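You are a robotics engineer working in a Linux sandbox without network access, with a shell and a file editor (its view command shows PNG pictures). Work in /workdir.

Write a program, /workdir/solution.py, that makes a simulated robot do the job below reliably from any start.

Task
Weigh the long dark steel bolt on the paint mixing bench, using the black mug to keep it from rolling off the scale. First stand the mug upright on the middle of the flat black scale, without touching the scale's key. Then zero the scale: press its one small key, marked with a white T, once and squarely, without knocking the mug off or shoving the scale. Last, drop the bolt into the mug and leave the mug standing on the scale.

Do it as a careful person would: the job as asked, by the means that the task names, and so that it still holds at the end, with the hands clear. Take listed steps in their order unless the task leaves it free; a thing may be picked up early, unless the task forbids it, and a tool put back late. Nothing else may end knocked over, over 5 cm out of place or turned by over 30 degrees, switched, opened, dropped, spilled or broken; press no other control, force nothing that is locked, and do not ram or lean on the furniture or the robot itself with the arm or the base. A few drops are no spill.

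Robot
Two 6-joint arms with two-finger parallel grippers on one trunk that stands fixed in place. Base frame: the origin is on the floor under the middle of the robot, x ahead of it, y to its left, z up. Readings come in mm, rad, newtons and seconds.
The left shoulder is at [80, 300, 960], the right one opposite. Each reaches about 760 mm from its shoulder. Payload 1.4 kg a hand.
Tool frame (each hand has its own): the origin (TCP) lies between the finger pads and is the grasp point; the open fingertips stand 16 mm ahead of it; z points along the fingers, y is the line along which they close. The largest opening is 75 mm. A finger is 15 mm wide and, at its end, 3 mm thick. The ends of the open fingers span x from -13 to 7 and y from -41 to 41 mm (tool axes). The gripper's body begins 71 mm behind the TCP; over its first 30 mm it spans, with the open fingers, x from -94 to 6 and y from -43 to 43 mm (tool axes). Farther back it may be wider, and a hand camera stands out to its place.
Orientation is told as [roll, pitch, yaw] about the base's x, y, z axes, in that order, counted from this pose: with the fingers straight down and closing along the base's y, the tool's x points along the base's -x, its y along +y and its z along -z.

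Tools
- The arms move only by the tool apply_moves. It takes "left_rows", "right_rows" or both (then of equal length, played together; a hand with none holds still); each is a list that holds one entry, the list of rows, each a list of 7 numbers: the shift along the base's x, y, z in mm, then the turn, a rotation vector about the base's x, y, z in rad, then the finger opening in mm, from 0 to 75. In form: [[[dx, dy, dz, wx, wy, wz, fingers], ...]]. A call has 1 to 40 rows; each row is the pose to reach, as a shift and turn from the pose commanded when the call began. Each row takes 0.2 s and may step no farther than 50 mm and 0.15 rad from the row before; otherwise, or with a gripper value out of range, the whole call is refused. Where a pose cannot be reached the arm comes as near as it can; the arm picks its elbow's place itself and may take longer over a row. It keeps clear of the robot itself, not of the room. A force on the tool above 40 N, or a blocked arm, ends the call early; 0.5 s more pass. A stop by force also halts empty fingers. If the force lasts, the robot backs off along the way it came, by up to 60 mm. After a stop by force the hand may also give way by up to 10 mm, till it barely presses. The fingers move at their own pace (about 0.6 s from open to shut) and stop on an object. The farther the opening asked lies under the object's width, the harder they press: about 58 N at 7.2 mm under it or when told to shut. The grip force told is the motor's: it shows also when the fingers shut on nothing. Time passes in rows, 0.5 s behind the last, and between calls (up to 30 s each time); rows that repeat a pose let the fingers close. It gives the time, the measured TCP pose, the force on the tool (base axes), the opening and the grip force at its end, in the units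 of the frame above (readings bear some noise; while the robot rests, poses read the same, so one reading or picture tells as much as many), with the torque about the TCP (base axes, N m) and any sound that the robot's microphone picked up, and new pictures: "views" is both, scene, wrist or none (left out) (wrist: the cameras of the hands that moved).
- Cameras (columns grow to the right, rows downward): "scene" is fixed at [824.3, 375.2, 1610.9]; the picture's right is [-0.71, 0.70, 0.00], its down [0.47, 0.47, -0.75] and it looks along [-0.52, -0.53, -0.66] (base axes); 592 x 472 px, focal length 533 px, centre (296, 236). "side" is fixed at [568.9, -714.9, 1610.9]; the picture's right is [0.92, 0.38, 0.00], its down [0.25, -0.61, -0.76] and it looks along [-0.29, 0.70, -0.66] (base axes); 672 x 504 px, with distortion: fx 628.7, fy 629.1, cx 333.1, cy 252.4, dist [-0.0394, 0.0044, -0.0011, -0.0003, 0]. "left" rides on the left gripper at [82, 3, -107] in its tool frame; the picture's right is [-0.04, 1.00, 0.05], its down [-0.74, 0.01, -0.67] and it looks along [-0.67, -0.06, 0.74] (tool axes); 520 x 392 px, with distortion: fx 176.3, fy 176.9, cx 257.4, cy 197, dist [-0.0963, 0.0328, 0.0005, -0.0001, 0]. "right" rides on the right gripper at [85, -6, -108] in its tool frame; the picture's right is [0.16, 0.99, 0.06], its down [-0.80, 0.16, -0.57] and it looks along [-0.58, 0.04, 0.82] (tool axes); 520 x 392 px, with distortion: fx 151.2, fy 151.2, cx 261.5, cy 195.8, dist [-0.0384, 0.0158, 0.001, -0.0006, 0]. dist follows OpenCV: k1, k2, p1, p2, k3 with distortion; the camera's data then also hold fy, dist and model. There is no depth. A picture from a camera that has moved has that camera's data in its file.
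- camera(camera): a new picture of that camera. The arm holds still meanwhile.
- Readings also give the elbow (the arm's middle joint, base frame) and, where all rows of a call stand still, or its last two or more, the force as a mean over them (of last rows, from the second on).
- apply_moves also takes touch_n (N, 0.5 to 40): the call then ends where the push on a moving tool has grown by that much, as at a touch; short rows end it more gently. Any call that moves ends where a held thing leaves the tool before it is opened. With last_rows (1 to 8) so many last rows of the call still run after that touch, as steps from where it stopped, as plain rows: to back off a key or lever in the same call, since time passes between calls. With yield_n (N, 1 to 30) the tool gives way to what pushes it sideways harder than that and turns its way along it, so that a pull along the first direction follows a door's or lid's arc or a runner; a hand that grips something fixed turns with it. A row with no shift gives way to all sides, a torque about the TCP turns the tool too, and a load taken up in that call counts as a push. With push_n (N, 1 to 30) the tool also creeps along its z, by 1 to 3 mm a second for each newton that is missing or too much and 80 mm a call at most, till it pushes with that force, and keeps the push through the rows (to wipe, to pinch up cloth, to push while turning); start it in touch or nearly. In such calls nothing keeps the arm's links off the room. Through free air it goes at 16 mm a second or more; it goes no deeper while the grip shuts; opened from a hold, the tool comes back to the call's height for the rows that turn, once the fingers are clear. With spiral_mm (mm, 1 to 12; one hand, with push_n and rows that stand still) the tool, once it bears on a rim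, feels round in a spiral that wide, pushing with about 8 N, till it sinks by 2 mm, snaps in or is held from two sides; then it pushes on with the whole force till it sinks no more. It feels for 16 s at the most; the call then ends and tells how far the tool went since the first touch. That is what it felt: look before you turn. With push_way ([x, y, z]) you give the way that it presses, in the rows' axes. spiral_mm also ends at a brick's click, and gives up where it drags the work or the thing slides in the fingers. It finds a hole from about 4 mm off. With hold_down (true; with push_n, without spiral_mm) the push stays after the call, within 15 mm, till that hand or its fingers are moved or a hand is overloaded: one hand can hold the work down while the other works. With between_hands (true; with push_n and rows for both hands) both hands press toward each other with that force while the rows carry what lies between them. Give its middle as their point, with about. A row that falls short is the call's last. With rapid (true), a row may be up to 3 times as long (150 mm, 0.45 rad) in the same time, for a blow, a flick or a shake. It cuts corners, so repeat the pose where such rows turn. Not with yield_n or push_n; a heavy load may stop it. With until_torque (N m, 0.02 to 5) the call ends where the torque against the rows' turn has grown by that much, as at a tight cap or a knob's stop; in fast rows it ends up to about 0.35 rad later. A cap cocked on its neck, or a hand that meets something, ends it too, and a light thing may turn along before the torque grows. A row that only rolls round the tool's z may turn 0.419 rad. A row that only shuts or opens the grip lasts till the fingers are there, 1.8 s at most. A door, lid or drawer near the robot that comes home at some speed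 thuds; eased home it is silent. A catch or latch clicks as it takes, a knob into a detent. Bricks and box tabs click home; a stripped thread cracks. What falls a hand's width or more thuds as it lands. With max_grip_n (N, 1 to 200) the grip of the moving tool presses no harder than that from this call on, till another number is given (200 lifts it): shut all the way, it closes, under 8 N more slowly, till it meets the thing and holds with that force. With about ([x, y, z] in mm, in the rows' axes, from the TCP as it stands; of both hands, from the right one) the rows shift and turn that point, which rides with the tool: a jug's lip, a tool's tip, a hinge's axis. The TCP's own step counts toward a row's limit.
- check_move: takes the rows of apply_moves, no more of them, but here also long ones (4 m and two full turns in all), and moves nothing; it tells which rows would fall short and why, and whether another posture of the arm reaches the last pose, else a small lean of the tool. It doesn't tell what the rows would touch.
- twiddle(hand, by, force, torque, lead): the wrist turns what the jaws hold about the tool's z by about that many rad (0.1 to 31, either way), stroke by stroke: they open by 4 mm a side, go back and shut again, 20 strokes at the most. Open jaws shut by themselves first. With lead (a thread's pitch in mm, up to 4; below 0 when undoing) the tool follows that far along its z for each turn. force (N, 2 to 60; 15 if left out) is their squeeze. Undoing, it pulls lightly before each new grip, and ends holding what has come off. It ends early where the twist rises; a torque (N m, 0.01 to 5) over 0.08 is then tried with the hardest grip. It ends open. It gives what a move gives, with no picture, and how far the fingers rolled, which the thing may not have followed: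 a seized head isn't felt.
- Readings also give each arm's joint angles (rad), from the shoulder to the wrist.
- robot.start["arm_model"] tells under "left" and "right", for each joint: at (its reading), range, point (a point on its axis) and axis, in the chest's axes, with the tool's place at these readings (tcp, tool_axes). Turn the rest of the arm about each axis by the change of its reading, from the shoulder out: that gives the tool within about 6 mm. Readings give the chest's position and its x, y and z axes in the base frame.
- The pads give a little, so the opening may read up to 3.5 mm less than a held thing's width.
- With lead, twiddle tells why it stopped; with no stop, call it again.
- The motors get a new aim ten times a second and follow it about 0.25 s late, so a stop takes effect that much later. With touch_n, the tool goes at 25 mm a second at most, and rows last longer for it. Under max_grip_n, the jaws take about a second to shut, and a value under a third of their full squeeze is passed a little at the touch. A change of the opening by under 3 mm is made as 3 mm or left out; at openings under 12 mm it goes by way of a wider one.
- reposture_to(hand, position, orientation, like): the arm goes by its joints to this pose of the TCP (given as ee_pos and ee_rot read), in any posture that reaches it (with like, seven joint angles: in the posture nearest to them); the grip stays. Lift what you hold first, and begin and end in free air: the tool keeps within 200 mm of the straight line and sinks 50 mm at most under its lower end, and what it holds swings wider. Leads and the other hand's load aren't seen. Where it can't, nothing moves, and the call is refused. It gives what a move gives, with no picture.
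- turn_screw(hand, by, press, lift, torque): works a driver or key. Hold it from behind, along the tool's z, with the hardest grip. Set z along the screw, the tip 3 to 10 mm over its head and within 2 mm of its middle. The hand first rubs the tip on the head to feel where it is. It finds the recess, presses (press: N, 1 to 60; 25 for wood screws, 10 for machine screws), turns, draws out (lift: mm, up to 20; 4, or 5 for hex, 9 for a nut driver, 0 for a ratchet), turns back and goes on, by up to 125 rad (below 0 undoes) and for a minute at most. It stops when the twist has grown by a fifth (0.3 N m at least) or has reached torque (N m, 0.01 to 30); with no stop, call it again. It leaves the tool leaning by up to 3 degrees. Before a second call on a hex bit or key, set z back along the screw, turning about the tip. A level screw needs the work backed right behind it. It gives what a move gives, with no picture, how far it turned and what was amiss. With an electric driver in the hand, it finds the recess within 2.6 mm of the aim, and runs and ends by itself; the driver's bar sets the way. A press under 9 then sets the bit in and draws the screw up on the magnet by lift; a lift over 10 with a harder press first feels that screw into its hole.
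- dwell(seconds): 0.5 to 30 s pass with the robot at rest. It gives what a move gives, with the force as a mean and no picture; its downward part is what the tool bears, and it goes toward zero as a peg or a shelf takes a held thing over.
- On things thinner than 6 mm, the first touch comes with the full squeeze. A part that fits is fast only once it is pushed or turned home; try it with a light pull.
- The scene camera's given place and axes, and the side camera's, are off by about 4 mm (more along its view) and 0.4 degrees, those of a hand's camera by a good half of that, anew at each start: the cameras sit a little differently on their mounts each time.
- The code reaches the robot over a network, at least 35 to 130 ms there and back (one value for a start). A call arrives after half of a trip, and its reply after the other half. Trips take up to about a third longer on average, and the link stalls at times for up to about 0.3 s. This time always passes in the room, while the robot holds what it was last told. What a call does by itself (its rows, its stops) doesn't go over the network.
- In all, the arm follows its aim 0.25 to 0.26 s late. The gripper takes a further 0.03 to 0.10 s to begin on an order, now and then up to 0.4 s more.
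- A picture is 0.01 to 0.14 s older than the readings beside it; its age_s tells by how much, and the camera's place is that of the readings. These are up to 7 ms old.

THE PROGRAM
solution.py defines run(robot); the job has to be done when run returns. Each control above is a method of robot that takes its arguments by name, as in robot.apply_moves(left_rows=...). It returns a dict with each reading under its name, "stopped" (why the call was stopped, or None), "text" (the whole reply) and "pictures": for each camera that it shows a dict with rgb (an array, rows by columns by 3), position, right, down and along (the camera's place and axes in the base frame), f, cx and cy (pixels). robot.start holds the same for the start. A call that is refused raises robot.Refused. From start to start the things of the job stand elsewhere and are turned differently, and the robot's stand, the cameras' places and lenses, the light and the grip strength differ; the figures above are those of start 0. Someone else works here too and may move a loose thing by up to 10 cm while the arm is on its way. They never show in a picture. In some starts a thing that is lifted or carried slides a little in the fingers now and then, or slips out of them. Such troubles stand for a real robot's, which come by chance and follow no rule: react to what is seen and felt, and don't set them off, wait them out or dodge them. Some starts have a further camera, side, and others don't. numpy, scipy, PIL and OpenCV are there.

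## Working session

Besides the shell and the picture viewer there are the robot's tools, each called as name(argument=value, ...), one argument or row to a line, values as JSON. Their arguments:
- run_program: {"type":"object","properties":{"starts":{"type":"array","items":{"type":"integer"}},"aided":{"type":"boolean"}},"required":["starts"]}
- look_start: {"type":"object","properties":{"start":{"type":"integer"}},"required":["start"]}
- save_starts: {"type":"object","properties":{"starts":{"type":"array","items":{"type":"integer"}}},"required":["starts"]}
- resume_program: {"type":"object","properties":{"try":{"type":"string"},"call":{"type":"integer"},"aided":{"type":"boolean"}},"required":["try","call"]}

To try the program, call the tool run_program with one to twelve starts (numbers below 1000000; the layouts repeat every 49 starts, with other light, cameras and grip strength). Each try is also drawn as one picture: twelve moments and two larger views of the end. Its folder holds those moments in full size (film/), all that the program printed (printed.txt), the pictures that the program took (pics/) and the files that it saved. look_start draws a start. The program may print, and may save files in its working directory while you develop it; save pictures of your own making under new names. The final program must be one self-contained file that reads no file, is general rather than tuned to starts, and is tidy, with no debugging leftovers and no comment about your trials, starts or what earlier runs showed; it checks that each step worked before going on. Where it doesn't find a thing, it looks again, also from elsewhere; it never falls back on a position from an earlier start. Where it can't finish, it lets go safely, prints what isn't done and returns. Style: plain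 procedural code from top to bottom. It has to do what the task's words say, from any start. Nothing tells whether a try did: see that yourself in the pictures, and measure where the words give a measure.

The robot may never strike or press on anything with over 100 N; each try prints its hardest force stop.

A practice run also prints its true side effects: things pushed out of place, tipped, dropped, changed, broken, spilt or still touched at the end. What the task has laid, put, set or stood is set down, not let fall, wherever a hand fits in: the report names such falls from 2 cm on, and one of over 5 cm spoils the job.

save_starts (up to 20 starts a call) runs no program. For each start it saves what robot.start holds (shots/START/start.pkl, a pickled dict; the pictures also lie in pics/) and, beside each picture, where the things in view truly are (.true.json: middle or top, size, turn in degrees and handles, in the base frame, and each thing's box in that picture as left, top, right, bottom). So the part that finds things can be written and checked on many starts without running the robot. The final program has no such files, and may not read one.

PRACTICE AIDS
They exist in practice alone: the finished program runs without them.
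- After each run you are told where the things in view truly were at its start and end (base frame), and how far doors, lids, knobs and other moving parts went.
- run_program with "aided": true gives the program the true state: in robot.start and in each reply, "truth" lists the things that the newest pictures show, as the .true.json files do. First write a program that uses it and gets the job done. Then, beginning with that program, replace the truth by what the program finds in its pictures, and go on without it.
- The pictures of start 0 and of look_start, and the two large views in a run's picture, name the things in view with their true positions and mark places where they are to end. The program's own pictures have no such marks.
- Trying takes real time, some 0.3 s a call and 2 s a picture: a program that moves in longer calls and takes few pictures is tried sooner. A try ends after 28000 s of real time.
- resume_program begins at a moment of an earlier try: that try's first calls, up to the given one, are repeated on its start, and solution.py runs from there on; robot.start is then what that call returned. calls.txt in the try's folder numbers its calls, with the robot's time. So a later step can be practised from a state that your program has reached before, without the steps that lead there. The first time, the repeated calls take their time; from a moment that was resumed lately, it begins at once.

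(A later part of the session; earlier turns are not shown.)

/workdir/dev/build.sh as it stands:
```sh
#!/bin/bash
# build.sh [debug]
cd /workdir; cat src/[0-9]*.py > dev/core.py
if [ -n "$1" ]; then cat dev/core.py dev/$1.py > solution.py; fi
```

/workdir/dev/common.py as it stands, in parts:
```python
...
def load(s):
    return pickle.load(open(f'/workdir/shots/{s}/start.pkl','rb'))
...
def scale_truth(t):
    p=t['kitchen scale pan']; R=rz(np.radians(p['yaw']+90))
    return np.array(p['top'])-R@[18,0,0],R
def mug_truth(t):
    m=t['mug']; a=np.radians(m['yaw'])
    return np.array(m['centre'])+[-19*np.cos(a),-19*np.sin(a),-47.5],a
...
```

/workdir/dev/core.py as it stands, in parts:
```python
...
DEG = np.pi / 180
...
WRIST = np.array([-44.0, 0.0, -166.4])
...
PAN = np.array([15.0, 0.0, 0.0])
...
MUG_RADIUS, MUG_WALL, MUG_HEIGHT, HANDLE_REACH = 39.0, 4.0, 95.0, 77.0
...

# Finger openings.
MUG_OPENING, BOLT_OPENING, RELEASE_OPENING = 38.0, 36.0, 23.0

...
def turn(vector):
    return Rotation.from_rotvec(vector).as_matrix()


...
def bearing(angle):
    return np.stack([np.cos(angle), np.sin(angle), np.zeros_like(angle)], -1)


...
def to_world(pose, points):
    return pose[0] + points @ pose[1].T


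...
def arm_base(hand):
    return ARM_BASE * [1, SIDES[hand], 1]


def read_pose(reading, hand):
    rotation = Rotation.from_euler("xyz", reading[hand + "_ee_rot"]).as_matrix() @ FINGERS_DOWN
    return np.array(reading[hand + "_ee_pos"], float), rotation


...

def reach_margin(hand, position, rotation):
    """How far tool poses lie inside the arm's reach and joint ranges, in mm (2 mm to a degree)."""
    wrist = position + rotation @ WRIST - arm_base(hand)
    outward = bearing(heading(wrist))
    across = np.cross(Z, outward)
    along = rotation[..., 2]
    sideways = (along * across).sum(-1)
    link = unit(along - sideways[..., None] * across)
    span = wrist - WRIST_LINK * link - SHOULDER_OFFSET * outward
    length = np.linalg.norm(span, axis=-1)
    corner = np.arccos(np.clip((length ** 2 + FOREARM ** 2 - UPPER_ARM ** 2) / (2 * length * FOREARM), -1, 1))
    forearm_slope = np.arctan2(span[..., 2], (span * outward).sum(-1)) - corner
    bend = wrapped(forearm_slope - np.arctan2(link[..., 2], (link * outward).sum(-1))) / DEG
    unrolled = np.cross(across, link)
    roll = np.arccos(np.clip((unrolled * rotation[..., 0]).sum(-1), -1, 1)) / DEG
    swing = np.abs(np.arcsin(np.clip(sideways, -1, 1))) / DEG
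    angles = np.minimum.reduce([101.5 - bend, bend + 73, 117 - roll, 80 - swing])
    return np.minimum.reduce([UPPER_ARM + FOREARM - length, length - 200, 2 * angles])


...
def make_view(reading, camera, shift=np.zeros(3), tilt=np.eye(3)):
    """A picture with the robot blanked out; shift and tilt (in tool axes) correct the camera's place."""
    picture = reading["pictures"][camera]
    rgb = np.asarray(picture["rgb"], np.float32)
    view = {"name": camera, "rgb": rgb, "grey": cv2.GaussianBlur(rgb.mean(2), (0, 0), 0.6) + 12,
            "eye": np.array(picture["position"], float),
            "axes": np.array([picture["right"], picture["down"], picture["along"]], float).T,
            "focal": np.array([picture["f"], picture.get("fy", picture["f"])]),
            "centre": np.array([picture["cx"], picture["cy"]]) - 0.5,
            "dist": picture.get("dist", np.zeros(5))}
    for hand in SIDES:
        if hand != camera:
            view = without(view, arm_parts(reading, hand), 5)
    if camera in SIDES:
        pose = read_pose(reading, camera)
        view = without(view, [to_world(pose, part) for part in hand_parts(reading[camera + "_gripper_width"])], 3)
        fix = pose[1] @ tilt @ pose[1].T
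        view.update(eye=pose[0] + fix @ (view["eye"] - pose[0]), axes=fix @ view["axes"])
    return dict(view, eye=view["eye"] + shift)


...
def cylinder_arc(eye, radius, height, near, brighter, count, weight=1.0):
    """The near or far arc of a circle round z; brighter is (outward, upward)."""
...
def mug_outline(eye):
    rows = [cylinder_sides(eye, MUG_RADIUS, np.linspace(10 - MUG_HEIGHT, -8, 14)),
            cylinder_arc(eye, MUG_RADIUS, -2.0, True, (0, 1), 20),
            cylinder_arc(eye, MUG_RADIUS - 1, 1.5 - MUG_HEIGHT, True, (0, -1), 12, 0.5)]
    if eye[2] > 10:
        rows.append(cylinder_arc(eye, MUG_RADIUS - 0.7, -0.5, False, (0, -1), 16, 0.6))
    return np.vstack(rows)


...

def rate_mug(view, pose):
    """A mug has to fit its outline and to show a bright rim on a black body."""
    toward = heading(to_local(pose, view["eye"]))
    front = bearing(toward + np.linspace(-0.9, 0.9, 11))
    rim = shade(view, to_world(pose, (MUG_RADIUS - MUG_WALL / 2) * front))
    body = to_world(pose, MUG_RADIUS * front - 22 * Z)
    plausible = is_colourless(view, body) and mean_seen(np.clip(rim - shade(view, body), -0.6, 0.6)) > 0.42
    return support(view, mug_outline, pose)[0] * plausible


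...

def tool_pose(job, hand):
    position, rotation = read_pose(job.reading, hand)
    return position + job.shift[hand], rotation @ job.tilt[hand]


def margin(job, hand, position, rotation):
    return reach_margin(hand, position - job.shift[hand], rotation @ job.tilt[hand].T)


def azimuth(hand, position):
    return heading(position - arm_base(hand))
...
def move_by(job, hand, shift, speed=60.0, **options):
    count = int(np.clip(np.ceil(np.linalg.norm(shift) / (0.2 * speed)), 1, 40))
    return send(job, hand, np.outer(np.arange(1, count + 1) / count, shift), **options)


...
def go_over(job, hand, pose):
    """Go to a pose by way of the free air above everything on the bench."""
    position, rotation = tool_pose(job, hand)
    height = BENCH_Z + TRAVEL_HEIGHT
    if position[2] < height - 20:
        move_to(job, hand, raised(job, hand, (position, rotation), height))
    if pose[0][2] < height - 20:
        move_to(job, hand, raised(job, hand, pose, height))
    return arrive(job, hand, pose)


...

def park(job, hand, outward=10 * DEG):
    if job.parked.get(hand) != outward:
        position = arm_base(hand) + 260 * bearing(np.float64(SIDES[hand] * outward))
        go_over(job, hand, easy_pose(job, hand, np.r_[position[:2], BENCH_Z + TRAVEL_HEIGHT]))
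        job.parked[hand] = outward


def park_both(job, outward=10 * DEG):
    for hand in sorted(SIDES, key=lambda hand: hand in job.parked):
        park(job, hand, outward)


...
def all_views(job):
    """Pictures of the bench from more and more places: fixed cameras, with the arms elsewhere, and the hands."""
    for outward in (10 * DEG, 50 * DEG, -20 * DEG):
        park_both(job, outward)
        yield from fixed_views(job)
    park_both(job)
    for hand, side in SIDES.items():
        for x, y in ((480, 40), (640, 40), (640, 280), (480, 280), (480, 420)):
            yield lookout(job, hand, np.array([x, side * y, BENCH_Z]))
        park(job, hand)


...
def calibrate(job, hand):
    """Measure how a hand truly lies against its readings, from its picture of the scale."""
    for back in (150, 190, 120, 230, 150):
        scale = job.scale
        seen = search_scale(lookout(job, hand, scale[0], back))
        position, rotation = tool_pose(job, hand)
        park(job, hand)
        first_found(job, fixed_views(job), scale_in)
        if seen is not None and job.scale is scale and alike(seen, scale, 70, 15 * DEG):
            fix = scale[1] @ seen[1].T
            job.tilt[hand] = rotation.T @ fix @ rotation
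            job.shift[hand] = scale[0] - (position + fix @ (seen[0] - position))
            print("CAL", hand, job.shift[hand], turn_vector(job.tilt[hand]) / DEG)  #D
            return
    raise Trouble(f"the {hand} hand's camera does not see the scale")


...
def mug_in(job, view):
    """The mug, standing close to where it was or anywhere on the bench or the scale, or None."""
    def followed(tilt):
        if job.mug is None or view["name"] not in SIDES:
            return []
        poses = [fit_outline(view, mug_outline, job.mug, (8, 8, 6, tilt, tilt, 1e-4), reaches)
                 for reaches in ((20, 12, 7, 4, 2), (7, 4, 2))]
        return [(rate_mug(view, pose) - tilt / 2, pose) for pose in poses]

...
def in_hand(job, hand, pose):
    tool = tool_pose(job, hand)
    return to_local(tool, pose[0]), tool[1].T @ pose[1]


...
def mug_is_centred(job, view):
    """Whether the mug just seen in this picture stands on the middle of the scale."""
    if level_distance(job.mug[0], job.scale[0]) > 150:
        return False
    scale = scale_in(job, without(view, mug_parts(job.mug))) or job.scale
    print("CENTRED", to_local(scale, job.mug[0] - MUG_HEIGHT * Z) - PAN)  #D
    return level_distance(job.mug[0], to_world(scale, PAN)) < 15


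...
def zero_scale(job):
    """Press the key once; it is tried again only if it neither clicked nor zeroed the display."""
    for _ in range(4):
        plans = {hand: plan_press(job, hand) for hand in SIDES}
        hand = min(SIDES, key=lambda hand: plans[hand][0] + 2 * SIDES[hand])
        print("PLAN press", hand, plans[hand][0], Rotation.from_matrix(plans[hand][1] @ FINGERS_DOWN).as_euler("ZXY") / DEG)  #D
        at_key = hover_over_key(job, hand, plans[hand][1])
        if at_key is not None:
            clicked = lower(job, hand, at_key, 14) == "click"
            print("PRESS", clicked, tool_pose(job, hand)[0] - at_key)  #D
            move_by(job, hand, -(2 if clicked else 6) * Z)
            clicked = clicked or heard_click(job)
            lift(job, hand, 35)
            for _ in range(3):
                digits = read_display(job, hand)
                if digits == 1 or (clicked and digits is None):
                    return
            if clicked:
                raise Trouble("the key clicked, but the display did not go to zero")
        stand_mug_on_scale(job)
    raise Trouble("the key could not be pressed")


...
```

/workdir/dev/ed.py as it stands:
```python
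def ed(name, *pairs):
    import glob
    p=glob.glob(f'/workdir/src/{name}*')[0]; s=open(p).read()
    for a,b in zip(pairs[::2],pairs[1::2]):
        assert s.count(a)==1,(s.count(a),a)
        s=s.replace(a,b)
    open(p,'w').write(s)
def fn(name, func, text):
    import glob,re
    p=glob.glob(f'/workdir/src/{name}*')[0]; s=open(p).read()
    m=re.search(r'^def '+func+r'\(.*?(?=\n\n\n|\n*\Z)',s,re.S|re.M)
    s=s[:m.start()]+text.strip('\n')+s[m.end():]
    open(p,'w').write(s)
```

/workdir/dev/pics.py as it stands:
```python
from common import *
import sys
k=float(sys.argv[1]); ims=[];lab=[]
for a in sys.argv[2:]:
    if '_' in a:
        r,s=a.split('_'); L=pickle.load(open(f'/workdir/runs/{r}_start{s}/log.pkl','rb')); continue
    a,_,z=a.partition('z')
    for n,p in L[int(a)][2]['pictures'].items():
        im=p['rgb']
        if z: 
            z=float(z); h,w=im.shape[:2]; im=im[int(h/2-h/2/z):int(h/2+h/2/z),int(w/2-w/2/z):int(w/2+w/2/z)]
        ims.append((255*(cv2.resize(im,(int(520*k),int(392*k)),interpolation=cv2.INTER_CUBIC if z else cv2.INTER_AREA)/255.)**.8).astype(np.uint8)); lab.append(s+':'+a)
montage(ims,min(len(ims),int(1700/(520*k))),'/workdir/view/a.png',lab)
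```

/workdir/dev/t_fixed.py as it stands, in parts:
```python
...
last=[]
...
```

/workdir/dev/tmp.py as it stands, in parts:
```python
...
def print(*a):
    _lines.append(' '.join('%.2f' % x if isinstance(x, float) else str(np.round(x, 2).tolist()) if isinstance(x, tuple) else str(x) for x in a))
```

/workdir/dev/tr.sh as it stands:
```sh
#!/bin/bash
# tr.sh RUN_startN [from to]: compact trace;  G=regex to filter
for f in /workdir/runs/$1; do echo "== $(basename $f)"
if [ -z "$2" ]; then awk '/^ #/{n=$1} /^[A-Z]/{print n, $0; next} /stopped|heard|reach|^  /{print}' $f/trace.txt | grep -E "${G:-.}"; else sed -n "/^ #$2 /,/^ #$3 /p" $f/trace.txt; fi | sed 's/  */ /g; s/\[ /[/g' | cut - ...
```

```bash
cd /workdir && dev/tr.sh '008*3[06]' | awk '/==/{n=0} n++<30'; G='PLAN pr|DIG|PRESS|heard|SCALE (left|right)' dev/tr.sh '008*16'
```

```text
== 008_start30
#6 SCALE NEW [555.3 70.5 898. ] 4.64
#12 SCALE scene [-6.4 -1.5 -0. ] [-0. 0. 0.1] [0.37, 0.35]
#13 SCALE side [0. -0.1 0. ] [0. -0. -0.] [0.9, 1.0]
#13 CAL left [-7.3 8.6 -0.3] [0.3 0.5 -0.3]
#17 SCALE scene [-6.5 -0.9 -0. ] [-0. 0. -0.1] [0.37, 0.35]
#18 SCALE side [0. -0.1 0. ] [0. -0. -0.] [0.9, 1.0]
#18 CAL right [0.7 -16.1 -8.8] [0.3 5.7 -1.9]
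#19 MUG scene [604.7 -137.8 975. ] [-0. 0.] [0.81]
#21 MUG right [612.4 -130.3 981.1] [-0.2 0. ] [0.94, 0.94]
#21 PLAN mug 53.77 54.00 1 22.08 46.07 handle 25.00
#23 MUG right [604.4 -134.1 991.9] [0.5 0.4] [0.85, 0.85]
#26 MUG right [604.1 -135.4 992.1] [0.2 0.1] [0.78, 0.75]
#35 HELD [603.3 -137.4 992. ] [-0.3 -0.4] [0.91, 0.91] [-3.8 -36.5 -12.1]
#39 HELD [605.4 -134.9 1027.9] [3.3 0.3] [0.92, 0.44] [-10.2 -34.7 -2.3]
#40 SCALE scene [-2.4 3. 0. ] [-0. 0. -0.3] [0.27, 0.25]
#41 SCALE side [0. -0.2 0. ] [0. 0. -0.1] [0.9, 1.0]
#43 HELD [565.8 -40.9 1016.5] [0.8 -1.4] [0.89, 0.89] [-10.4 -34.6 -1.8]
#44 SCALE scene [0. 0. 0.] [0. 0. 0.] [0.01, 0.08]
#45 SCALE side [0.1 -0.2 0. ] [0. -0. -0.] [0.85, 0.98]
#49 HELD [569.3 65.9 1043.6] [-1.8 -3.3] [0.83, 0.83] [-10.8 -34.6 -1.8]
#50 SCALE scene [-2.8 3.6 -0. ] [-0. 0. -0.3] [0.33, 0.55]
#51 SCALE side [-0.3 -0.4 -0. ] [0. 0. -0.1] [0.87, 0.85]
#58 SET [3.8 3.8 5.3]
#63 MUG right [584.3 79.7 999.9] [-0.1 0.2] [0.9, 0.9]
#63 SCALE right [1.3 -2.9 2. ] [0.1 0. -0.2] [0.85, 0.86]
#63 CENTRED [13.6 9.9 4.9]
#63 PLAN mug 60.94 60.00 1 45.91 36.07 handle 50.00
#65 MUG right None None [-0.01, -0.01, -0.08, -0.08]
#67 MUG right [586.7 81.9 999.8] [-0.3 0.3] [0.88, 0.88]
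== 008_start36
#6 SCALE NEW [503.1 -175.3 898. ] -5.44
#12 SCALE scene [0. 0. 0.] [0. 0. 0.] [0.0, 0.05]
#13 SCALE side [0. -0.1 -0. ] [0. 0. -0.1] [0.91, 1.0]
#13 CAL left [2. 30.9 -1.2] [0.3 2.8 -2.4]
#17 SCALE scene [0. 0. 0.] [0. 0. 0.] [0.0, 0.05]
#18 SCALE side [0. -0. -0.] [0. 0. -0.] [0.91, 1.0]
#18 CAL right [1.9 10.1 10.9] [-0.4 1. -3.3]
#19 MUG scene [505.8 -373.9 975. ] [0. -0.] [0.8]
#21 MUG right [520.1 -371. 976.7] [-0.4 0.2] [0.93, 0.93]
#21 PLAN mug 25.00 26.00 1 -8.77 15.06 handle -25.00
#23 MUG right None None [-0.01, -0.01, -0.08, -0.08]
#25 MUG right None None [-0.01, -0.01, -0.08, -0.08]
#27 MUG scene [570.5 -356.5 975. ] [0. -0.] [0.89]
#29 MUG right [584.1 -350. 979.3] [-0.5 0.1] [0.94, 0.94]
#29 PLAN mug 30.21 30.00 1 4.55 15.06 handle -20.00
#31 MUG right [584. -350.1 981. ] [-0.2 0.1] [0.91, 0.91]
#33 MUG right [583.6 -350.1 981.4] [-0. 0.1] [0.9, 0.9]
#41 HELD [582.5 -349.9 983.2] [-0.2 0.4] [0.86, 0.86] [-11.8 -35.2 -16.7]
#44 HELD [579.4 -348.4 1018.7] [1.5 0.7] [0.95, 0.95] [-15.1 -34.3 -16.2]
#45 SCALE scene [0. 0. 0.] [0. 0. 0.] [0.05, 0.16]
#46 SCALE side [0. -0.1 -0. ] [0. 0. -0.1] [0.91, 1.0]
#48 HELD [493.9 -257.1 1015.9] [0.3 0.2] [0.74, 0.74] [-14.1 -34.2 -16.7]
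#49 SCALE scene [0. 0. 0.] [0. 0. 0.] [0.0, 0.02]
#50 SCALE side [-0. -0.4 -0. ] [0. 0. -0.2] [0.92, 0.93]
#52 HELD [517.5 -176.8 1024.4] [-3.2 1.3] [0.64, 0.67] [-16.3 -35.6 -14. ]
#53 SCALE scene [-6.9 4.1 -0. ] [0. 0. -1.5] [0.31, 0.43]
#62 SET [-0.8 -0.6 1. ]
#68 MUG right None None [0.43, 0.44, 0.29, 0.39]
#70 MUG scene None None []
== 008_start16
#57 SCALE right [2.6 -0.9 3. ] [0.3 -0.4 -0. ] [0.85, 0.82]
#57 PLAN press left 14.17 [-85.4 0. -9. ]
#61 SCALE left [-4.8 -3. 0.2] [-0.1 -0.1 -0.3] [0.93, 0.59]
#63 SCALE left [-5.3 -4.4 1.7] [-0.2 -0.2 -0.2] [0.88, 0.57]
 #71 t98 l 1 cmd [-0. 0.3 -2.5] got [-0.1 0. 0. ] at [402.7 50.4 929.9] F [4.6 -3.8 4. ] g 0.00 0.00 heard:click
#71 PRESS True [-0. -0.6 -0.5]
#76 SCALE left [-4.5 -3.4 0.7] [-0.2 -0.3 -0.4] [0.88, 0.63]
#76 DIGITS left 1
#128 SCALE left [-0.3 0.3 1.1] [-0.1 -0.2 0. ] [0.89, 0.8]
#128 DIGITS left 2
#131 SCALE right [-0. 1.5 2.4] [0.3 -0.2 0.1] [0.85, 0.81]
```

```bash
cd /workdir/dev && python3 pics.py 0.8 008_30 49 63z1.5 65 12 008_36 25 68z1.3 70 12 008_16 61z1.5 63z2 76z2; cd ..; W=230 dev/tr.sh '008*30' 46 65; W=150 dev/tr.sh '008*16' 63 74
```

```text
== 008_start30
 #46 t53 r 1 cmd [0. 0. 11.3] got [-0.6 0.4 6.9] at [541.1 1.7 1023.3] F [-3.5 -2.3 -6.3] g 0.00 7.00 
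 #47 t54 r 1 cmd [0. 0. 4.4] got [1.2 0.4 7.7] at [542.3 2.1 1031. ] F [-1.1 -1.1 -5.7] g 0.00 7.00 
 #48 t56 r 9 cmd [-2.1 102.9 0.1] got [-1.7 100.8 11.7] at [540.6 102.9 1042.7] F [-5.9 -6.4 -6.5] g 0.00 7.00 
 #49 camera right
HELD [569.3 65.9 1043.6] [-1.8 -3.3] [0.83, 0.83] [-10.8 -34.6 -1.8]
 #50 camera scene
SCALE scene [-2.8 3.6 -0. ] [-0. 0. -0.3] [0.33, 0.55]
 #51 camera side
SCALE side [-0.3 -0.4 -0. ] [0. 0. -0.1] [0.87, 0.85]
 #52 t58 r 2 cmd [-1. 1.8 -11.8] got [-1.5 2.6 -6.2] at [539.1 105.5 1036.5] F [-3.3 -3.4 -3. ] g 0.00 7.00 
 #53 t59 r 1 cmd [0.3 -0.4 -8. ] got [-0.1 -0.1 -9.8] at [539. 105.4 1026.7] F [2.2 1.3 -0.9] g 0.00 7.00 
 #54 t59 r 1 cmd [0.3 -0.4 -5.6] got [-0.5 -0.1 -9.8] at [538.5 105.3 1016.9] F [8.3 6.2 0.9] g 0.00 7.00 
 #55 t60 r 1 cmd [0.6 -0.3 -2.5] got [1.4 -0.9 -2.5] at [539.9 104.4 1014.4] F [-2.8 -2.1 -2.8] g 0.00 7.00 
 #56 t61 r 1 cmd [-0.1 0.1 -2.5] got [0.5 2. 0.2] at [540.4 106.4 1014.6] F [-1.7 -2.2 -0.3] g 0.00 7.00 
 #57 t62 r 1 cmd [-0. -0. -2.5] got [1.9 0.5 0.8] at [542.3 106.9 1015.4] F [9.5 6.8 4.2] g 0.00 7.00 
 #58 t62 r 1 cmd [-0. -0. -2.5] got [1.1 1.6 -0.2] at [543.4 108.5 1015.2] F [6.2 4.1 1.6] g 0.00 7.00 
SET [3.8 3.8 5.3]
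 #59 t64 r 3 cmd [0. 0. 0.] got [3. 2.2 7.2] at [546.4 110.7 1022.4] F [5.4 3.6 1.4] g 38.00 38.00 
 #60 t65 r 4 cmd [-7. -7.3 40. ] got [-6.1 -5. 37.3] at [540.3 105.7 1059.7] F [0.9 -0.6 -2.7] g 38.00 38.00 
 #61 t66 r 3 cmd [-14.6 -15.1 25. ] got [-13.2 -13.7 34.6] at [527.1 92. 1094.3] F [5.1 4.5 1.7] g 38.00 38.00 
 #62 t69 r 12 cmd [-77.5 -96.5 -20.5] got [-81.4 -96.9 -15.1] at [445.7 -4.9 1079.2] F [-5. -3.1 -4.1] g 38.00 38.00 
 #63 camera right
MUG right [584.3 79.7 999.9] [-0.1 0.2] [0.9, 0.9]
SCALE right [1.3 -2.9 2. ] [0.1 0. -0.2] [0.85, 0.86]
CENTRED [13.6 9.9 4.9]
PLAN mug 60.94 60.00 1 45.91 36.07 handle 50.00
 #64 t72 r 12 cmd [100.9 112.7 -0.9] got [99.6 105.7 -1.1] at [545.3 100.8 1078.1] F [-6.7 -4.7 -2.7] g 38.00 38.00 
 #65 camera right
== 008_start16
 #63 camera left
SCALE left [-5.3 -4.4 1.7] [-0.2 -0.2 -0.2] [0.88, 0.57]
 #64 t92 l 3 cmd [-0.9 -1.3 0.4] got [-2.2 -1.4 0.6] at [401.4 50.9 947.6] F [-2. 2.5 -2.2] g 0.00 0.00 
 #65 t93 l 1 cmd [0.7 0. -5.7] got [1.2 -1.1 -3. ] at [402.6 49.8 944.6] F [4.1 -2.3 1.2] g 0.00 0.00 
 #66 t94 l 1 cmd [0.1 0.6 -4.7] got [-0.7 0.7 -6. ] at [401.9 50.5 938.6] F [4. -3.1 1.1] g 0.00 0.00 
 #67 t94 l 1 cmd [0.4 0.2 -2.7] got [1.2 -0.6 -1.1] at [403.1 49.9 937.5] F [3.9 -1.5 1. ] g 0.00 0.00 
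 #68 t95 l 1 cmd [-0. 0. -2.5] got [0.2 0.1 -2.2] at [403.3 50. 935.3] F [3. -2. 1.6] g 0.00 0.00 
 #69 t96 l 1 cmd [-0.3 0.5 -2.5] got [-0.3 0.8 -3.4] at [403. 50.8 931.9] F [6.4 -4.5 2.3] g 0.00 0.00 
 #70 t97 l 1 cmd [-0.1 0.1 -2.5] got [-0.2 -0.4 -2. ] at [402.8 50.4 929.9] F [5.5 -4.1 3.1] g 0.00 0.00 
 #71 t98 l 1 cmd [-0. 0.3 -2.5] got [-0.1 0. 0. ] at [402.7 50.4 929.9] F [4.6 -3.8 4. ] g 0.00 0.00 heard:click
PRESS True [-0. -0.6 -0.5]
 #72 t99 l 1 cmd [-0. -0. -2.] got [-0.1 0. -0.7] at [402.6 50.4 929.2] F [3.3 -2. 2.7] g 0.00 0.00 
 #73 t100 l 3 cmd [0. 0. 35.] got [-2.4 1.9 28.5] at [400.2 52.3 957.7] F [-2.1 1. -2.1] g 0.00 0.00 
 #74 t101 l 1 cmd [0. 0. 6.5] got [0.9 -0.5 10.2] at [401.1 51.8 967.9] F [-6.1 5.4 -3.3] g 0.00 0.00 
```

View /workdir/view/a.png

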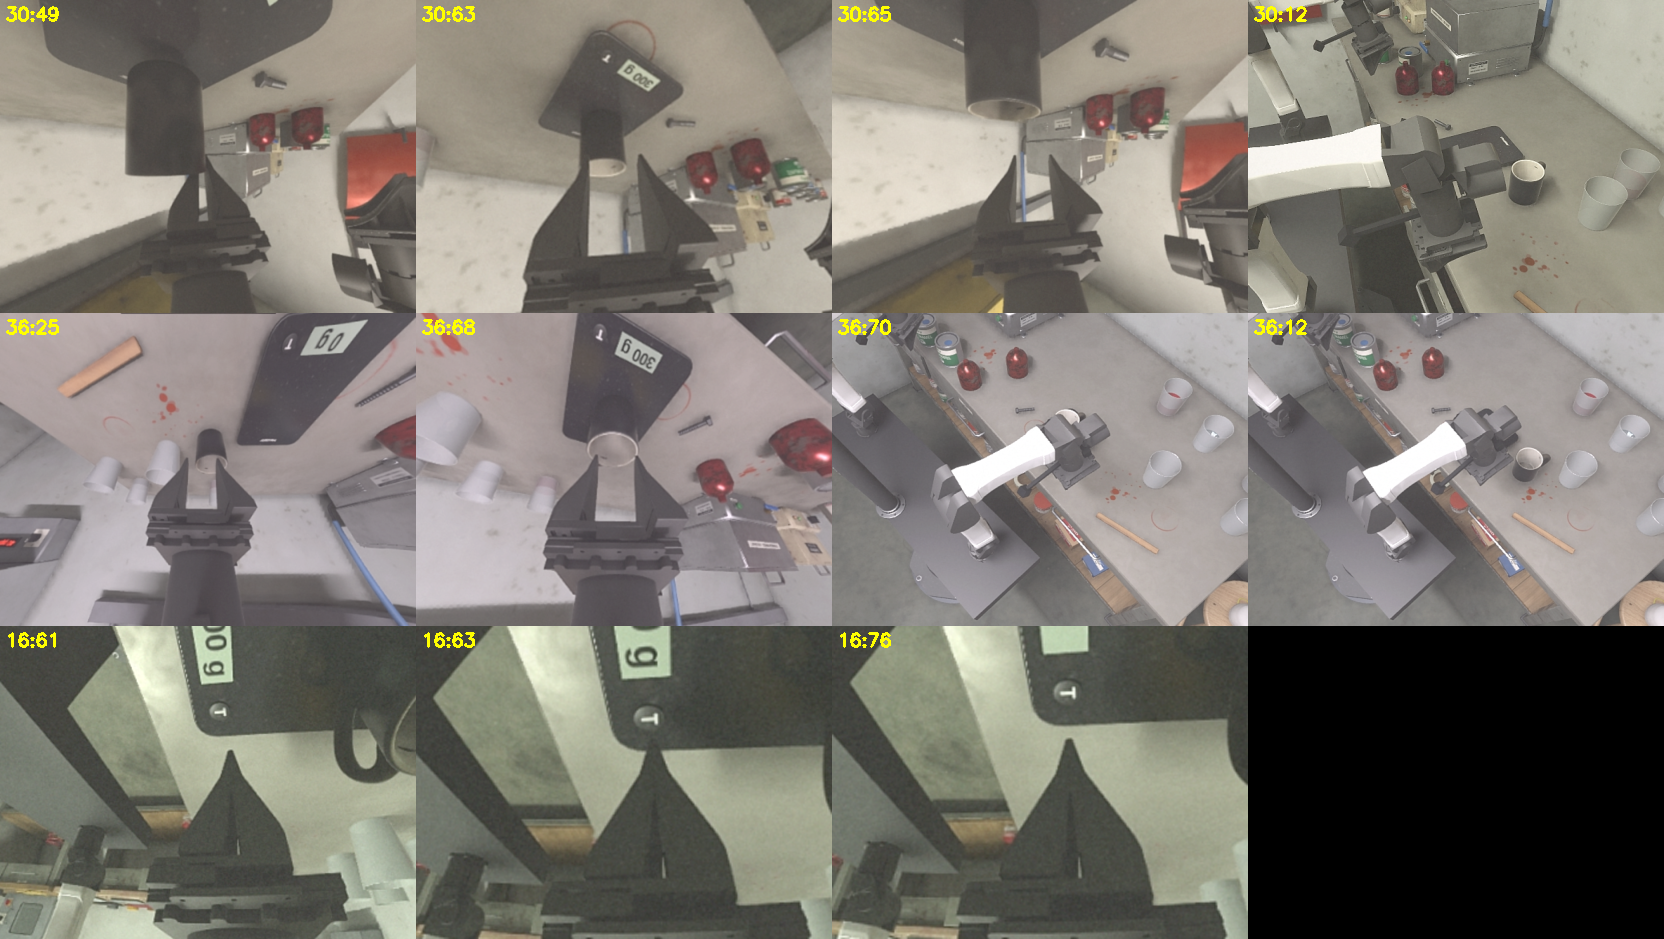

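```bash
cd /workdir/dev && cat > t_pivot.py <<'E'
from common import *
import core as c, re
def vecs(l): return [np.array(x.replace(',',' ').split(),float) for x in re.findall(r'\[([^\[\]]*)\]',l)]
D=[]
for d in sorted(glob.glob('/workdir/runs/00[7-9]*')+glob.glob('/workdir/runs/01*')):
    L=pickle.load(open(d+'/log.pkl','rb')); rd=[];cur={};T={};Ts=[]
    for n,kw,o in L:
        cur={**cur,**o}; rd.append(cur)
        tr=o.get('truth') or []
        if isinstance(tr,dict): tr=tr.get('things',[])
        T={**T,**{t['name']:t for t in tr}}; Ts.append(T)
    cal={}; off=None; last={}
    for l in open(d+'/trace.txt'):
        if l.startswith(' #'):
            i=int(l.split()[0][1:])
            if 'camera' in l: last[l.split()[2]]=i
        elif l.startswith('SCALE NEW') and off is None: off=vecs(l)[0]-scale_truth(Ts[-1])[0]
        elif l.startswith('CAL'): h=l.split()[1]; cal[h]=(c.read_pose(rd[last[h]],h),np.radians(vecs(l)[1]))
        elif l.startswith('MUG') and l.split()[1] in cal and 'None' not in l:
            h=l.split()[1]; m=mug_truth(Ts[i])[0]+[0,0,95]
            D.append((d[-7:],vecs(l)[0]-m-off,c.read_pose(rd[i],h),*cal[h]))
D=[x for x in D if np.linalg.norm(x[1])<30]
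b=np.concatenate([x[1] for x in D]); print(len(D),'rms',np.sqrt((b.reshape(-1,3)**2).mean(0)))
def sk(w): return np.cross(w,np.eye(3)).T
for name,f in [('const',lambda x:[np.eye(3)]),('pivot',lambda x:[(x[2][1]-x[3][1])@sk(x[4]),np.eye(3)]),('pivot+tool',lambda x:[(x[2][1]-x[3][1])@sk(x[4]),x[2][1]-x[3][1],np.eye(3)]),
  ('pivot+lever',lambda x:[(x[2][1]-x[3][1])@sk(x[4]),np.cross(x[3][1]@x[4],x[2][0]-x[3][0])[:,None],np.eye(3)])]:
    A=np.vstack([np.hstack(f(x)) for x in D]); p=np.linalg.lstsq(A,b,rcond=None)[0]; r=(b-A@p).reshape(-1,3)
    print(name,p.round(1),np.sqrt((r**2).mean(0)),abs(r).max(0))
E
python3 t_pivot.py; cat t_fixed.py; cd ..;  G='CAL|PLAN bolt|PLAN pr|SET|IN |CENT|GRIP|DOWN|None|stopp|NEW|reach' W=120 dev/tr.sh '008*t[0129] /workdir/runs/008*t1[68] /workdir/runs/008*31' | grep -v 'CAL\|NEW'
```

```text
76 rms [3.33 4.31 6.36]
const [-0.4 -1.4  5. ] [3.3  4.09 3.9 ] [11.03 12.48 11.57]
pivot [ -55.6  -50.6 -181.7   -0.6   -1.8    5. ] [2.87 3.09 2.64] [10.9   8.47  8.96]
pivot+tool [ -57.6  -53.9 -185.8   -7.1   -0.     1.7   -0.3   -0.6    3.2] [2.88 2.51 2.01] [11.23  7.09  7.78]
pivot+lever [ -58.4  -44.2 -173.5   -0.1   -0.6   -1.8    5.1] [2.88 3.06 2.61] [10.89  8.09  8.71]
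from common import *
import core as c, time, sys
from multiprocessing import Pool
last=[]
ob=c.best_of
def bo(f,l):
    last[:]=sorted([(round(float(a),2),p) for a,p in f],key=lambda x:-x[0]); return ob(f,l)
c.best_of=bo
def second(p):
    return max([a for a,q in last if np.linalg.norm((q[0]-p)[:2])>35],default=0)
def one(s):
    d=load(s); t=truth(s); out=[]
    for cam in ('scene','side'):
        if cam not in d['pictures']: continue
        v=c.make_view(d,cam); t0=time.time()
        o,R=scale_truth(t); m,ma=mug_truth(t); b=t['twelve mm long bolt']
        r=[]
        for name,f,tp in (('scale',c.search_scale,o),('mug',c.search_mug,m),('bolt',c.search_bolt,np.array(b['centre']))):
            p=f(c.without(v,c.scale_parts(sp)) if name=="bolt" and sp else v,880)
            if name=="scale": sp=p
            e=np.nan if p is None else np.linalg.norm((p[0]-tp)[:2])
            a=0 if p is None or name=='mug' else (c.wrapped(c.heading(p[1][:,0])-c.heading(R[:,0])) if name=='scale' else c.wrapped(c.heading(p[1][:,2])-np.radians(b['yaw']-90)))
            r+=[e,np.degrees(a),last[0][0] if last else 0,second(tp)]
        out.append((s,cam,np.array(r),time.time()-t0))
    return out
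if __name__=='__main__':
    S=[int(a) for a in sys.argv[1:]] or starts()
    with Pool(2) as P: res=sum(P.map(one,S),[])
    A=np.array([r[2] for r in res])
    for s,cam,r,t in res:
        if not r[8]<25 or abs(r[9])>6 or r[11]>.66 or r[10]<.78: print(s,cam,r[8:])
    print('med',np.nanmedian(abs(A),0)); print('max',np.nanmax(abs(A),0)); print('t',np.mean([r[3] for r in res]))
== 008_start0
#49 SET [-0.5 0.4 5.5]
#54 CENTRED [-2.2 1.1 3.7]
#54 PLAN press right 11.31 [115.7 0. 0. ]
#71 DIGITS right None
#80 PLAN bolt left -4.37 [180. 20. 5. -16.]
#93 DOWN [1.5 0. 2. ]
#95 GRIP 8.50
#115 IN [0.7 0. -0.3]
#126 CENTRED [-0.3 0.2 4. ]
== 008_start2
#54 SET [5.5 2.8 10.4]
#59 CENTRED [8.2 2.7 5.3]
#59 PLAN press right 22.34 [116.7 -6. 0. ]
#85 PLAN bolt left 73.58 [0. 25. 30. 8.]
#97 DOWN [-0.6 -4.1 6.6]
#99 GRIP 8.30
#115 IN [-0.4 -0.1 0.5]
#126 CENTRED [8.3 4.2 4.7]
== 008_start9
#52 SET [3.7 2.7 7.8]
#57 CENTRED [-8.6 -0.6 9.6]
#57 PLAN press right 31.73 [34.2 0. -30. ]
#80 PLAN bolt left -2.07 [0. 15. 0. 4.]
#92 DOWN [0.5 -0.5 3.6]
#94 GRIP 9.00
#110 IN [0.2 0.6 1.1]
#121 CENTRED [4.5 3.5 3.3]
== 008_start16
#52 SET [1.7 2. 3.9]
#57 CENTRED [4.1 2.8 5.3]
#57 PLAN press left 14.17 [-85.4 0. -9. ]
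#83 PLAN bolt left -0.79 [0. 25. 0. 8.]
#98 DOWN [0.4 -0.2 -1.5]
#100 GRIP 8.70
#120 IN [0.7 -0.4 1. ]
#131 CENTRED [4.8 2.1 6.2]
== 008_start18
#50 SET [-0.7 0.4 4.5]
#56 CENTRED [1.4 2.8 2.9]
#56 PLAN press right 6.94 [-42.9 0. 0. ]
#78 PLAN bolt left -23.05 [180. -15. 0. -16.]
#92 DOWN [0.2 -0.6 0.7]
#94 GRIP 8.70
#114 IN [-0.9 -0.7 -0.2]
#125 CENTRED [1. 2.5 3.4]
== 008_start31
#49 SET [-0.1 -0.4 2.6]
#55 CENTRED [2.2 -1. 2.9]
#55 PLAN press right 5.79 [-45.7 0. 0. ]
#77 PLAN bolt right -7.80 [180. 10. 5. -16.]
#89 DOWN [0.1 -0.5 7.8]
#91 GRIP 8.60
#111 IN [-0.4 0. 1.5]
#121 CENTRED [4.2 -0.7 2.4]
```

```bash
cd /workdir/dev && python3 - <<'E'
from ed import *
ed('30','''        fix = pose[1] @ tilt @ pose[1].T
        view.update(eye=pose[0] + fix @ (view["eye"] - pose[0]), axes=fix @ view["axes"])''',
'''        wrist, fix = to_world(pose, WRIST), pose[1] @ tilt @ pose[1].T
        view.update(eye=wrist + fix @ (view["eye"] - wrist), axes=fix @ view["axes"])''',
'shift and tilt (in tool axes) correct','shift and tilt (about the wrist) correct',
'cylinder_arc(eye, MUG_RADIUS, -2.0, True, (0, 1), 20),','cylinder_arc(eye, MUG_RADIUS, -2.0, True, (0, 1), 20, 1.8),',
'False, (0, -1), 16, 0.6))','False, (0, -1), 16, 0.8))')
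fn('40','tool_pose','''
def tool_pose(job, hand):
    pose = read_pose(job.reading, hand)
    rotation = pose[1] @ job.tilt[hand]
    return to_world(pose, WRIST) + job.shift[hand] - rotation @ WRIST, rotation
''')
fn('40','margin','''
def margin(job, hand, position, rotation):
    as_read = rotation @ job.tilt[hand].T
    return reach_margin(hand, position + rotation @ WRIST - job.shift[hand], as_read)
''')
ed('20','def reach_margin(hand, position, rotation):\n    """How far tool poses lie','def reach_margin(hand, wrist, rotation):\n    """How far poses of the wrist lie',
 'wrist = position + rotation @ WRIST - arm_base(hand)','wrist = wrist - arm_base(hand)')
ed('50','''        position, rotation = tool_pose(job, hand)
        park(job, hand)''','''        tool = tool_pose(job, hand)
        park(job, hand)''','''            fix = scale[1] @ seen[1].T
            job.tilt[hand] = rotation.T @ fix @ rotation
            job.shift[hand] = scale[0] - (position + fix @ (seen[0] - position))''',
'''            wrist, fix = to_world(tool, WRIST), scale[1] @ seen[1].T
            job.tilt[hand] = tool[1].T @ fix @ tool[1]
            job.shift[hand] = scale[0] - (wrist + fix @ (seen[0] - wrist))''',
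'for outward in (10 * DEG, 50 * DEG, -20 * DEG):','for outward in (PARKING, 10 * DEG, -20 * DEG):',
'move_by(job, hand, -(2 if clicked else 6) * Z)','move_by(job, hand, -(5 if clicked else 9) * Z, 12)',
'return [(rate_mug(view, pose) - tilt / 2, pose) for pose in poses]','return [(rate_mug(view, pose, 0.12) - tilt / 2, pose) for pose in poses]')
ed('35','def rate_mug(view, pose):','def rate_mug(view, pose, rim_contrast=0.42):','-0.6, 0.6)) > 0.42','-0.6, 0.6)) > rim_contrast')
ed('40','def park(job, hand, outward=10 * DEG)','def park(job, hand, outward=PARKING)','def park_both(job, outward=10 * DEG)','def park_both(job, outward=PARKING)')
ed('10','# Finger openings.\n','# How far outward an idle arm is swung.\nPARKING = 42 * DEG\n\n# Finger openings.\n')
E
./build.sh dbg
cat > logs.py <<'E'
from common import *
import core as c, re
from types import SimpleNamespace
c.print=lambda *a:None
def vecs(l): return [np.array(x.replace(',',' ').split(),float) for x in re.findall(r'\[([^\[\]]*)\]',l)]
def moments(d,tag):
    """yields (call, camera, view, job, truth, offset, line) for trace lines that begin with tag"""
    L=pickle.load(open(d+'/log.pkl','rb')); rd=[];cur={};T={};Ts=[]
    for n,kw,o in L:
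        cur={**cur,**o}; rd.append(cur)
        tr=o.get('truth') or []
        if isinstance(tr,dict): tr=tr.get('things',[])
        T={**T,**{t['name']:t for t in tr}}; Ts.append(T)
    if not T: return
    old=os.path.basename(d)<'009'; cal={}; job=SimpleNamespace(scale=None,mug=None,handle_votes=np.zeros(72))
    for l in open(d+'/trace.txt'):
        w=l.split()
        if l.startswith(' #'):
            i=int(w[0][1:])
            if w[1]=='camera': cam=w[2]
        elif l.startswith('SCALE NEW') and job.scale is None:
            off=vecs(l)[0]-scale_truth(Ts[-1])[0]; job.scale=(vecs(l)[0],scale_truth(Ts[-1])[1])
        elif l.startswith('CAL'): cal[w[1]]=(vecs(l)[0],c.turn(np.radians(vecs(l)[1])))
        elif l.startswith(tag):
            sh,ti=cal.get(cam,(np.zeros(3),np.eye(3)))
            if old and cam in cal:
                R=c.read_pose(rd[i],cam)[1]; sh=sh+R@(ti-np.eye(3))@c.WRIST
            yield i,cam,c.make_view(rd[i],cam,sh,ti),job,Ts[i],off,l
def runs(pat='0*'): return [d for d in sorted(glob.glob('/workdir/runs/'+pat)) if os.path.basename(d)>'007']
E
cat > t_mug.py <<'E'
from logs import *
import sys
from multiprocessing import Pool
def one(d):
    rng=np.random.default_rng(0); out=[]; seen=[]
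    for i,cam,v,job,T,off,l in moments(d,'MUG'):
        if cam not in c.SIDES or any(np.linalg.norm(v['eye']-e)<12 for e in seen): continue
        seen.append(v['eye'])
        m=mug_truth(T)[0]+[0,0,97]+off
        for r in (6,rng.uniform(25,90)):
            job.mug=(m+r*c.bearing(np.float64(rng.uniform(0,7))),np.eye(3)); p=c.mug_in(job,v)
            out.append((d[-11:],i,int(r),None if p is None else round(float(np.linalg.norm(p[0]-m)),1),last()))
    return out
ob=c.best_of; LL=[]
def bo(f,l): LL[:]=[round(float(x[0]),2) for x in f]; return ob(f,l)
def last(): return max(LL)
c.best_of=bo
R=sum(Pool(2).map(one,runs(*sys.argv[1:])),[])
N=[r for r in R if r[2]==6]; F=[r for r in R if r[2]!=6]
print(len(N),'near low',[r for r in N if r[3] is None or r[3]>14 or r[4]<.66]); print('far bad',[r for r in F if r[3] is None or r[3]>14])
E
time python3 t_mug.py
sed -i "s/for name,f,tp in (('scale',c.search_scale,o)/for name,f,tp in (('scale',lambda v,z:c.search_scale(v),o)/; s/if not r\[8\]<25.*/if not r[4]<28 or r[7]>.45 or r[6]<.66: print(s,cam,r[4:8])/" t_fixed.py; time python3 t_fixed.py
```

```text
67 near low [('007_start17', 111, 6, 7.1, 0.62), ('007_start27', 61, 6, 4.6, 0.65), ('/008_start0', 54, 6, 4.9, 0.61), ('/008_start2', 18, 6, 14.2, 0.93), ('008_start30', 23, 6, 17.7, 0.86), ('008_start30', 26, 6, 18.2, 0.75), ('008_start30', 65, 6, 20.0, 0.65), ('008_start36', 68, 6, 5.5, 0.57), ('/008_start9', 102, 6, 5.3, 0.59)]
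far bad [('007_start17', 60, 85, None, 0.36), ('007_start37', 23, 64, None, 0.23), ('007_start37', 58, 85, 44.8, 0.67), ('008_start16', 22, 64, None, -0.01), ('/008_start2', 18, 66, 14.2, 0.93), ('/008_start2', 23, 64, None, 0.19), ('008_start30', 23, 26, 17.7, 0.86), ('008_start30', 26, 64, None, -0.01), ('008_start30', 63, 85, None, 0.45), ('008_start30', 65, 80, None, -0.0), ('008_start36', 25, 64, None, -0.01), ('/008_start9', 57, 85, 46.5, 0.73)]
13 side [nan  0.  0.  0.]
23 side [13.47  0.    0.81  0.65]
27 scene [6.33 0.   0.87 0.47]
29 side [ nan 0.   0.36 0.36]
31 side [nan  0.  0.  0.]
39 scene [nan  0.  0.  0.]
39 side [nan  0.  0.  0.]
med [6.68 0.37 0.89 0.55 7.3  0.   0.84 0.   6.58 0.69 0.87 0.45]
max [20.99  1.68  0.97  0.74 25.46  0.    0.98  0.65 18.62  7.95  0.94  0.77]
t 0.9556082308292388
real	0m21.182s
user	0m36.773s
sys	0m0.553s

real	0m39.176s
user	1m16.036s
sys	0m1.269s
```

```bash
cd /workdir/dev && python3 - <<'E'
from ed import *
ed('50','- tilt / 2, pose) for pose in poses]','- tilt / 2, pose) for pose in poses if abs(pose[0][2] - job.mug[0][2]) < 22]',
 'to_world(scale, PAN)) < 15','to_world(scale, PAN)) < 18')
E
./build.sh dbg
cat > sum.py <<'E'
from logs import *
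import sys
for d in runs(sys.argv[1]):
    t=open(d+'/trace.txt').read().split('\n'); g=lambda k:[l for l in t if l.startswith(k)]
    f=lambda k,j=0:' '.join(str(vecs(l)[j].round().astype(int).tolist()).replace(' ','') for l in g(k))
    print(d.split('start')[1],'mug',[int(float(l.split()[3])) for l in g('PLAN mug')],'set',f('SET'),'ctr',f('CENTRED'),'prs',f('PLAN press'),f('PRESS'),'blt',f('PLAN bolt'),f('DOWN'),[l.split()[1] for l in g('GRIP')],'in',f('IN '),
      'dig',''.join(l.split()[2][0] for l in g('DIGITS')),'none',[l.split()[0]+l.split()[1][:2] for l in t if 'None None' in l],
      [l.split()[0]+(re.search(r'heard:.*|stopped.{40}|out of reach',l).group(0)[-22:]) for l in t if re.search('heard|stopped|out of reach',l)],t[-2][:4] if 0 else (g('Done')+g('Not')+g('CRASH'))[0][:8])
E
```

```text
(no output)
```

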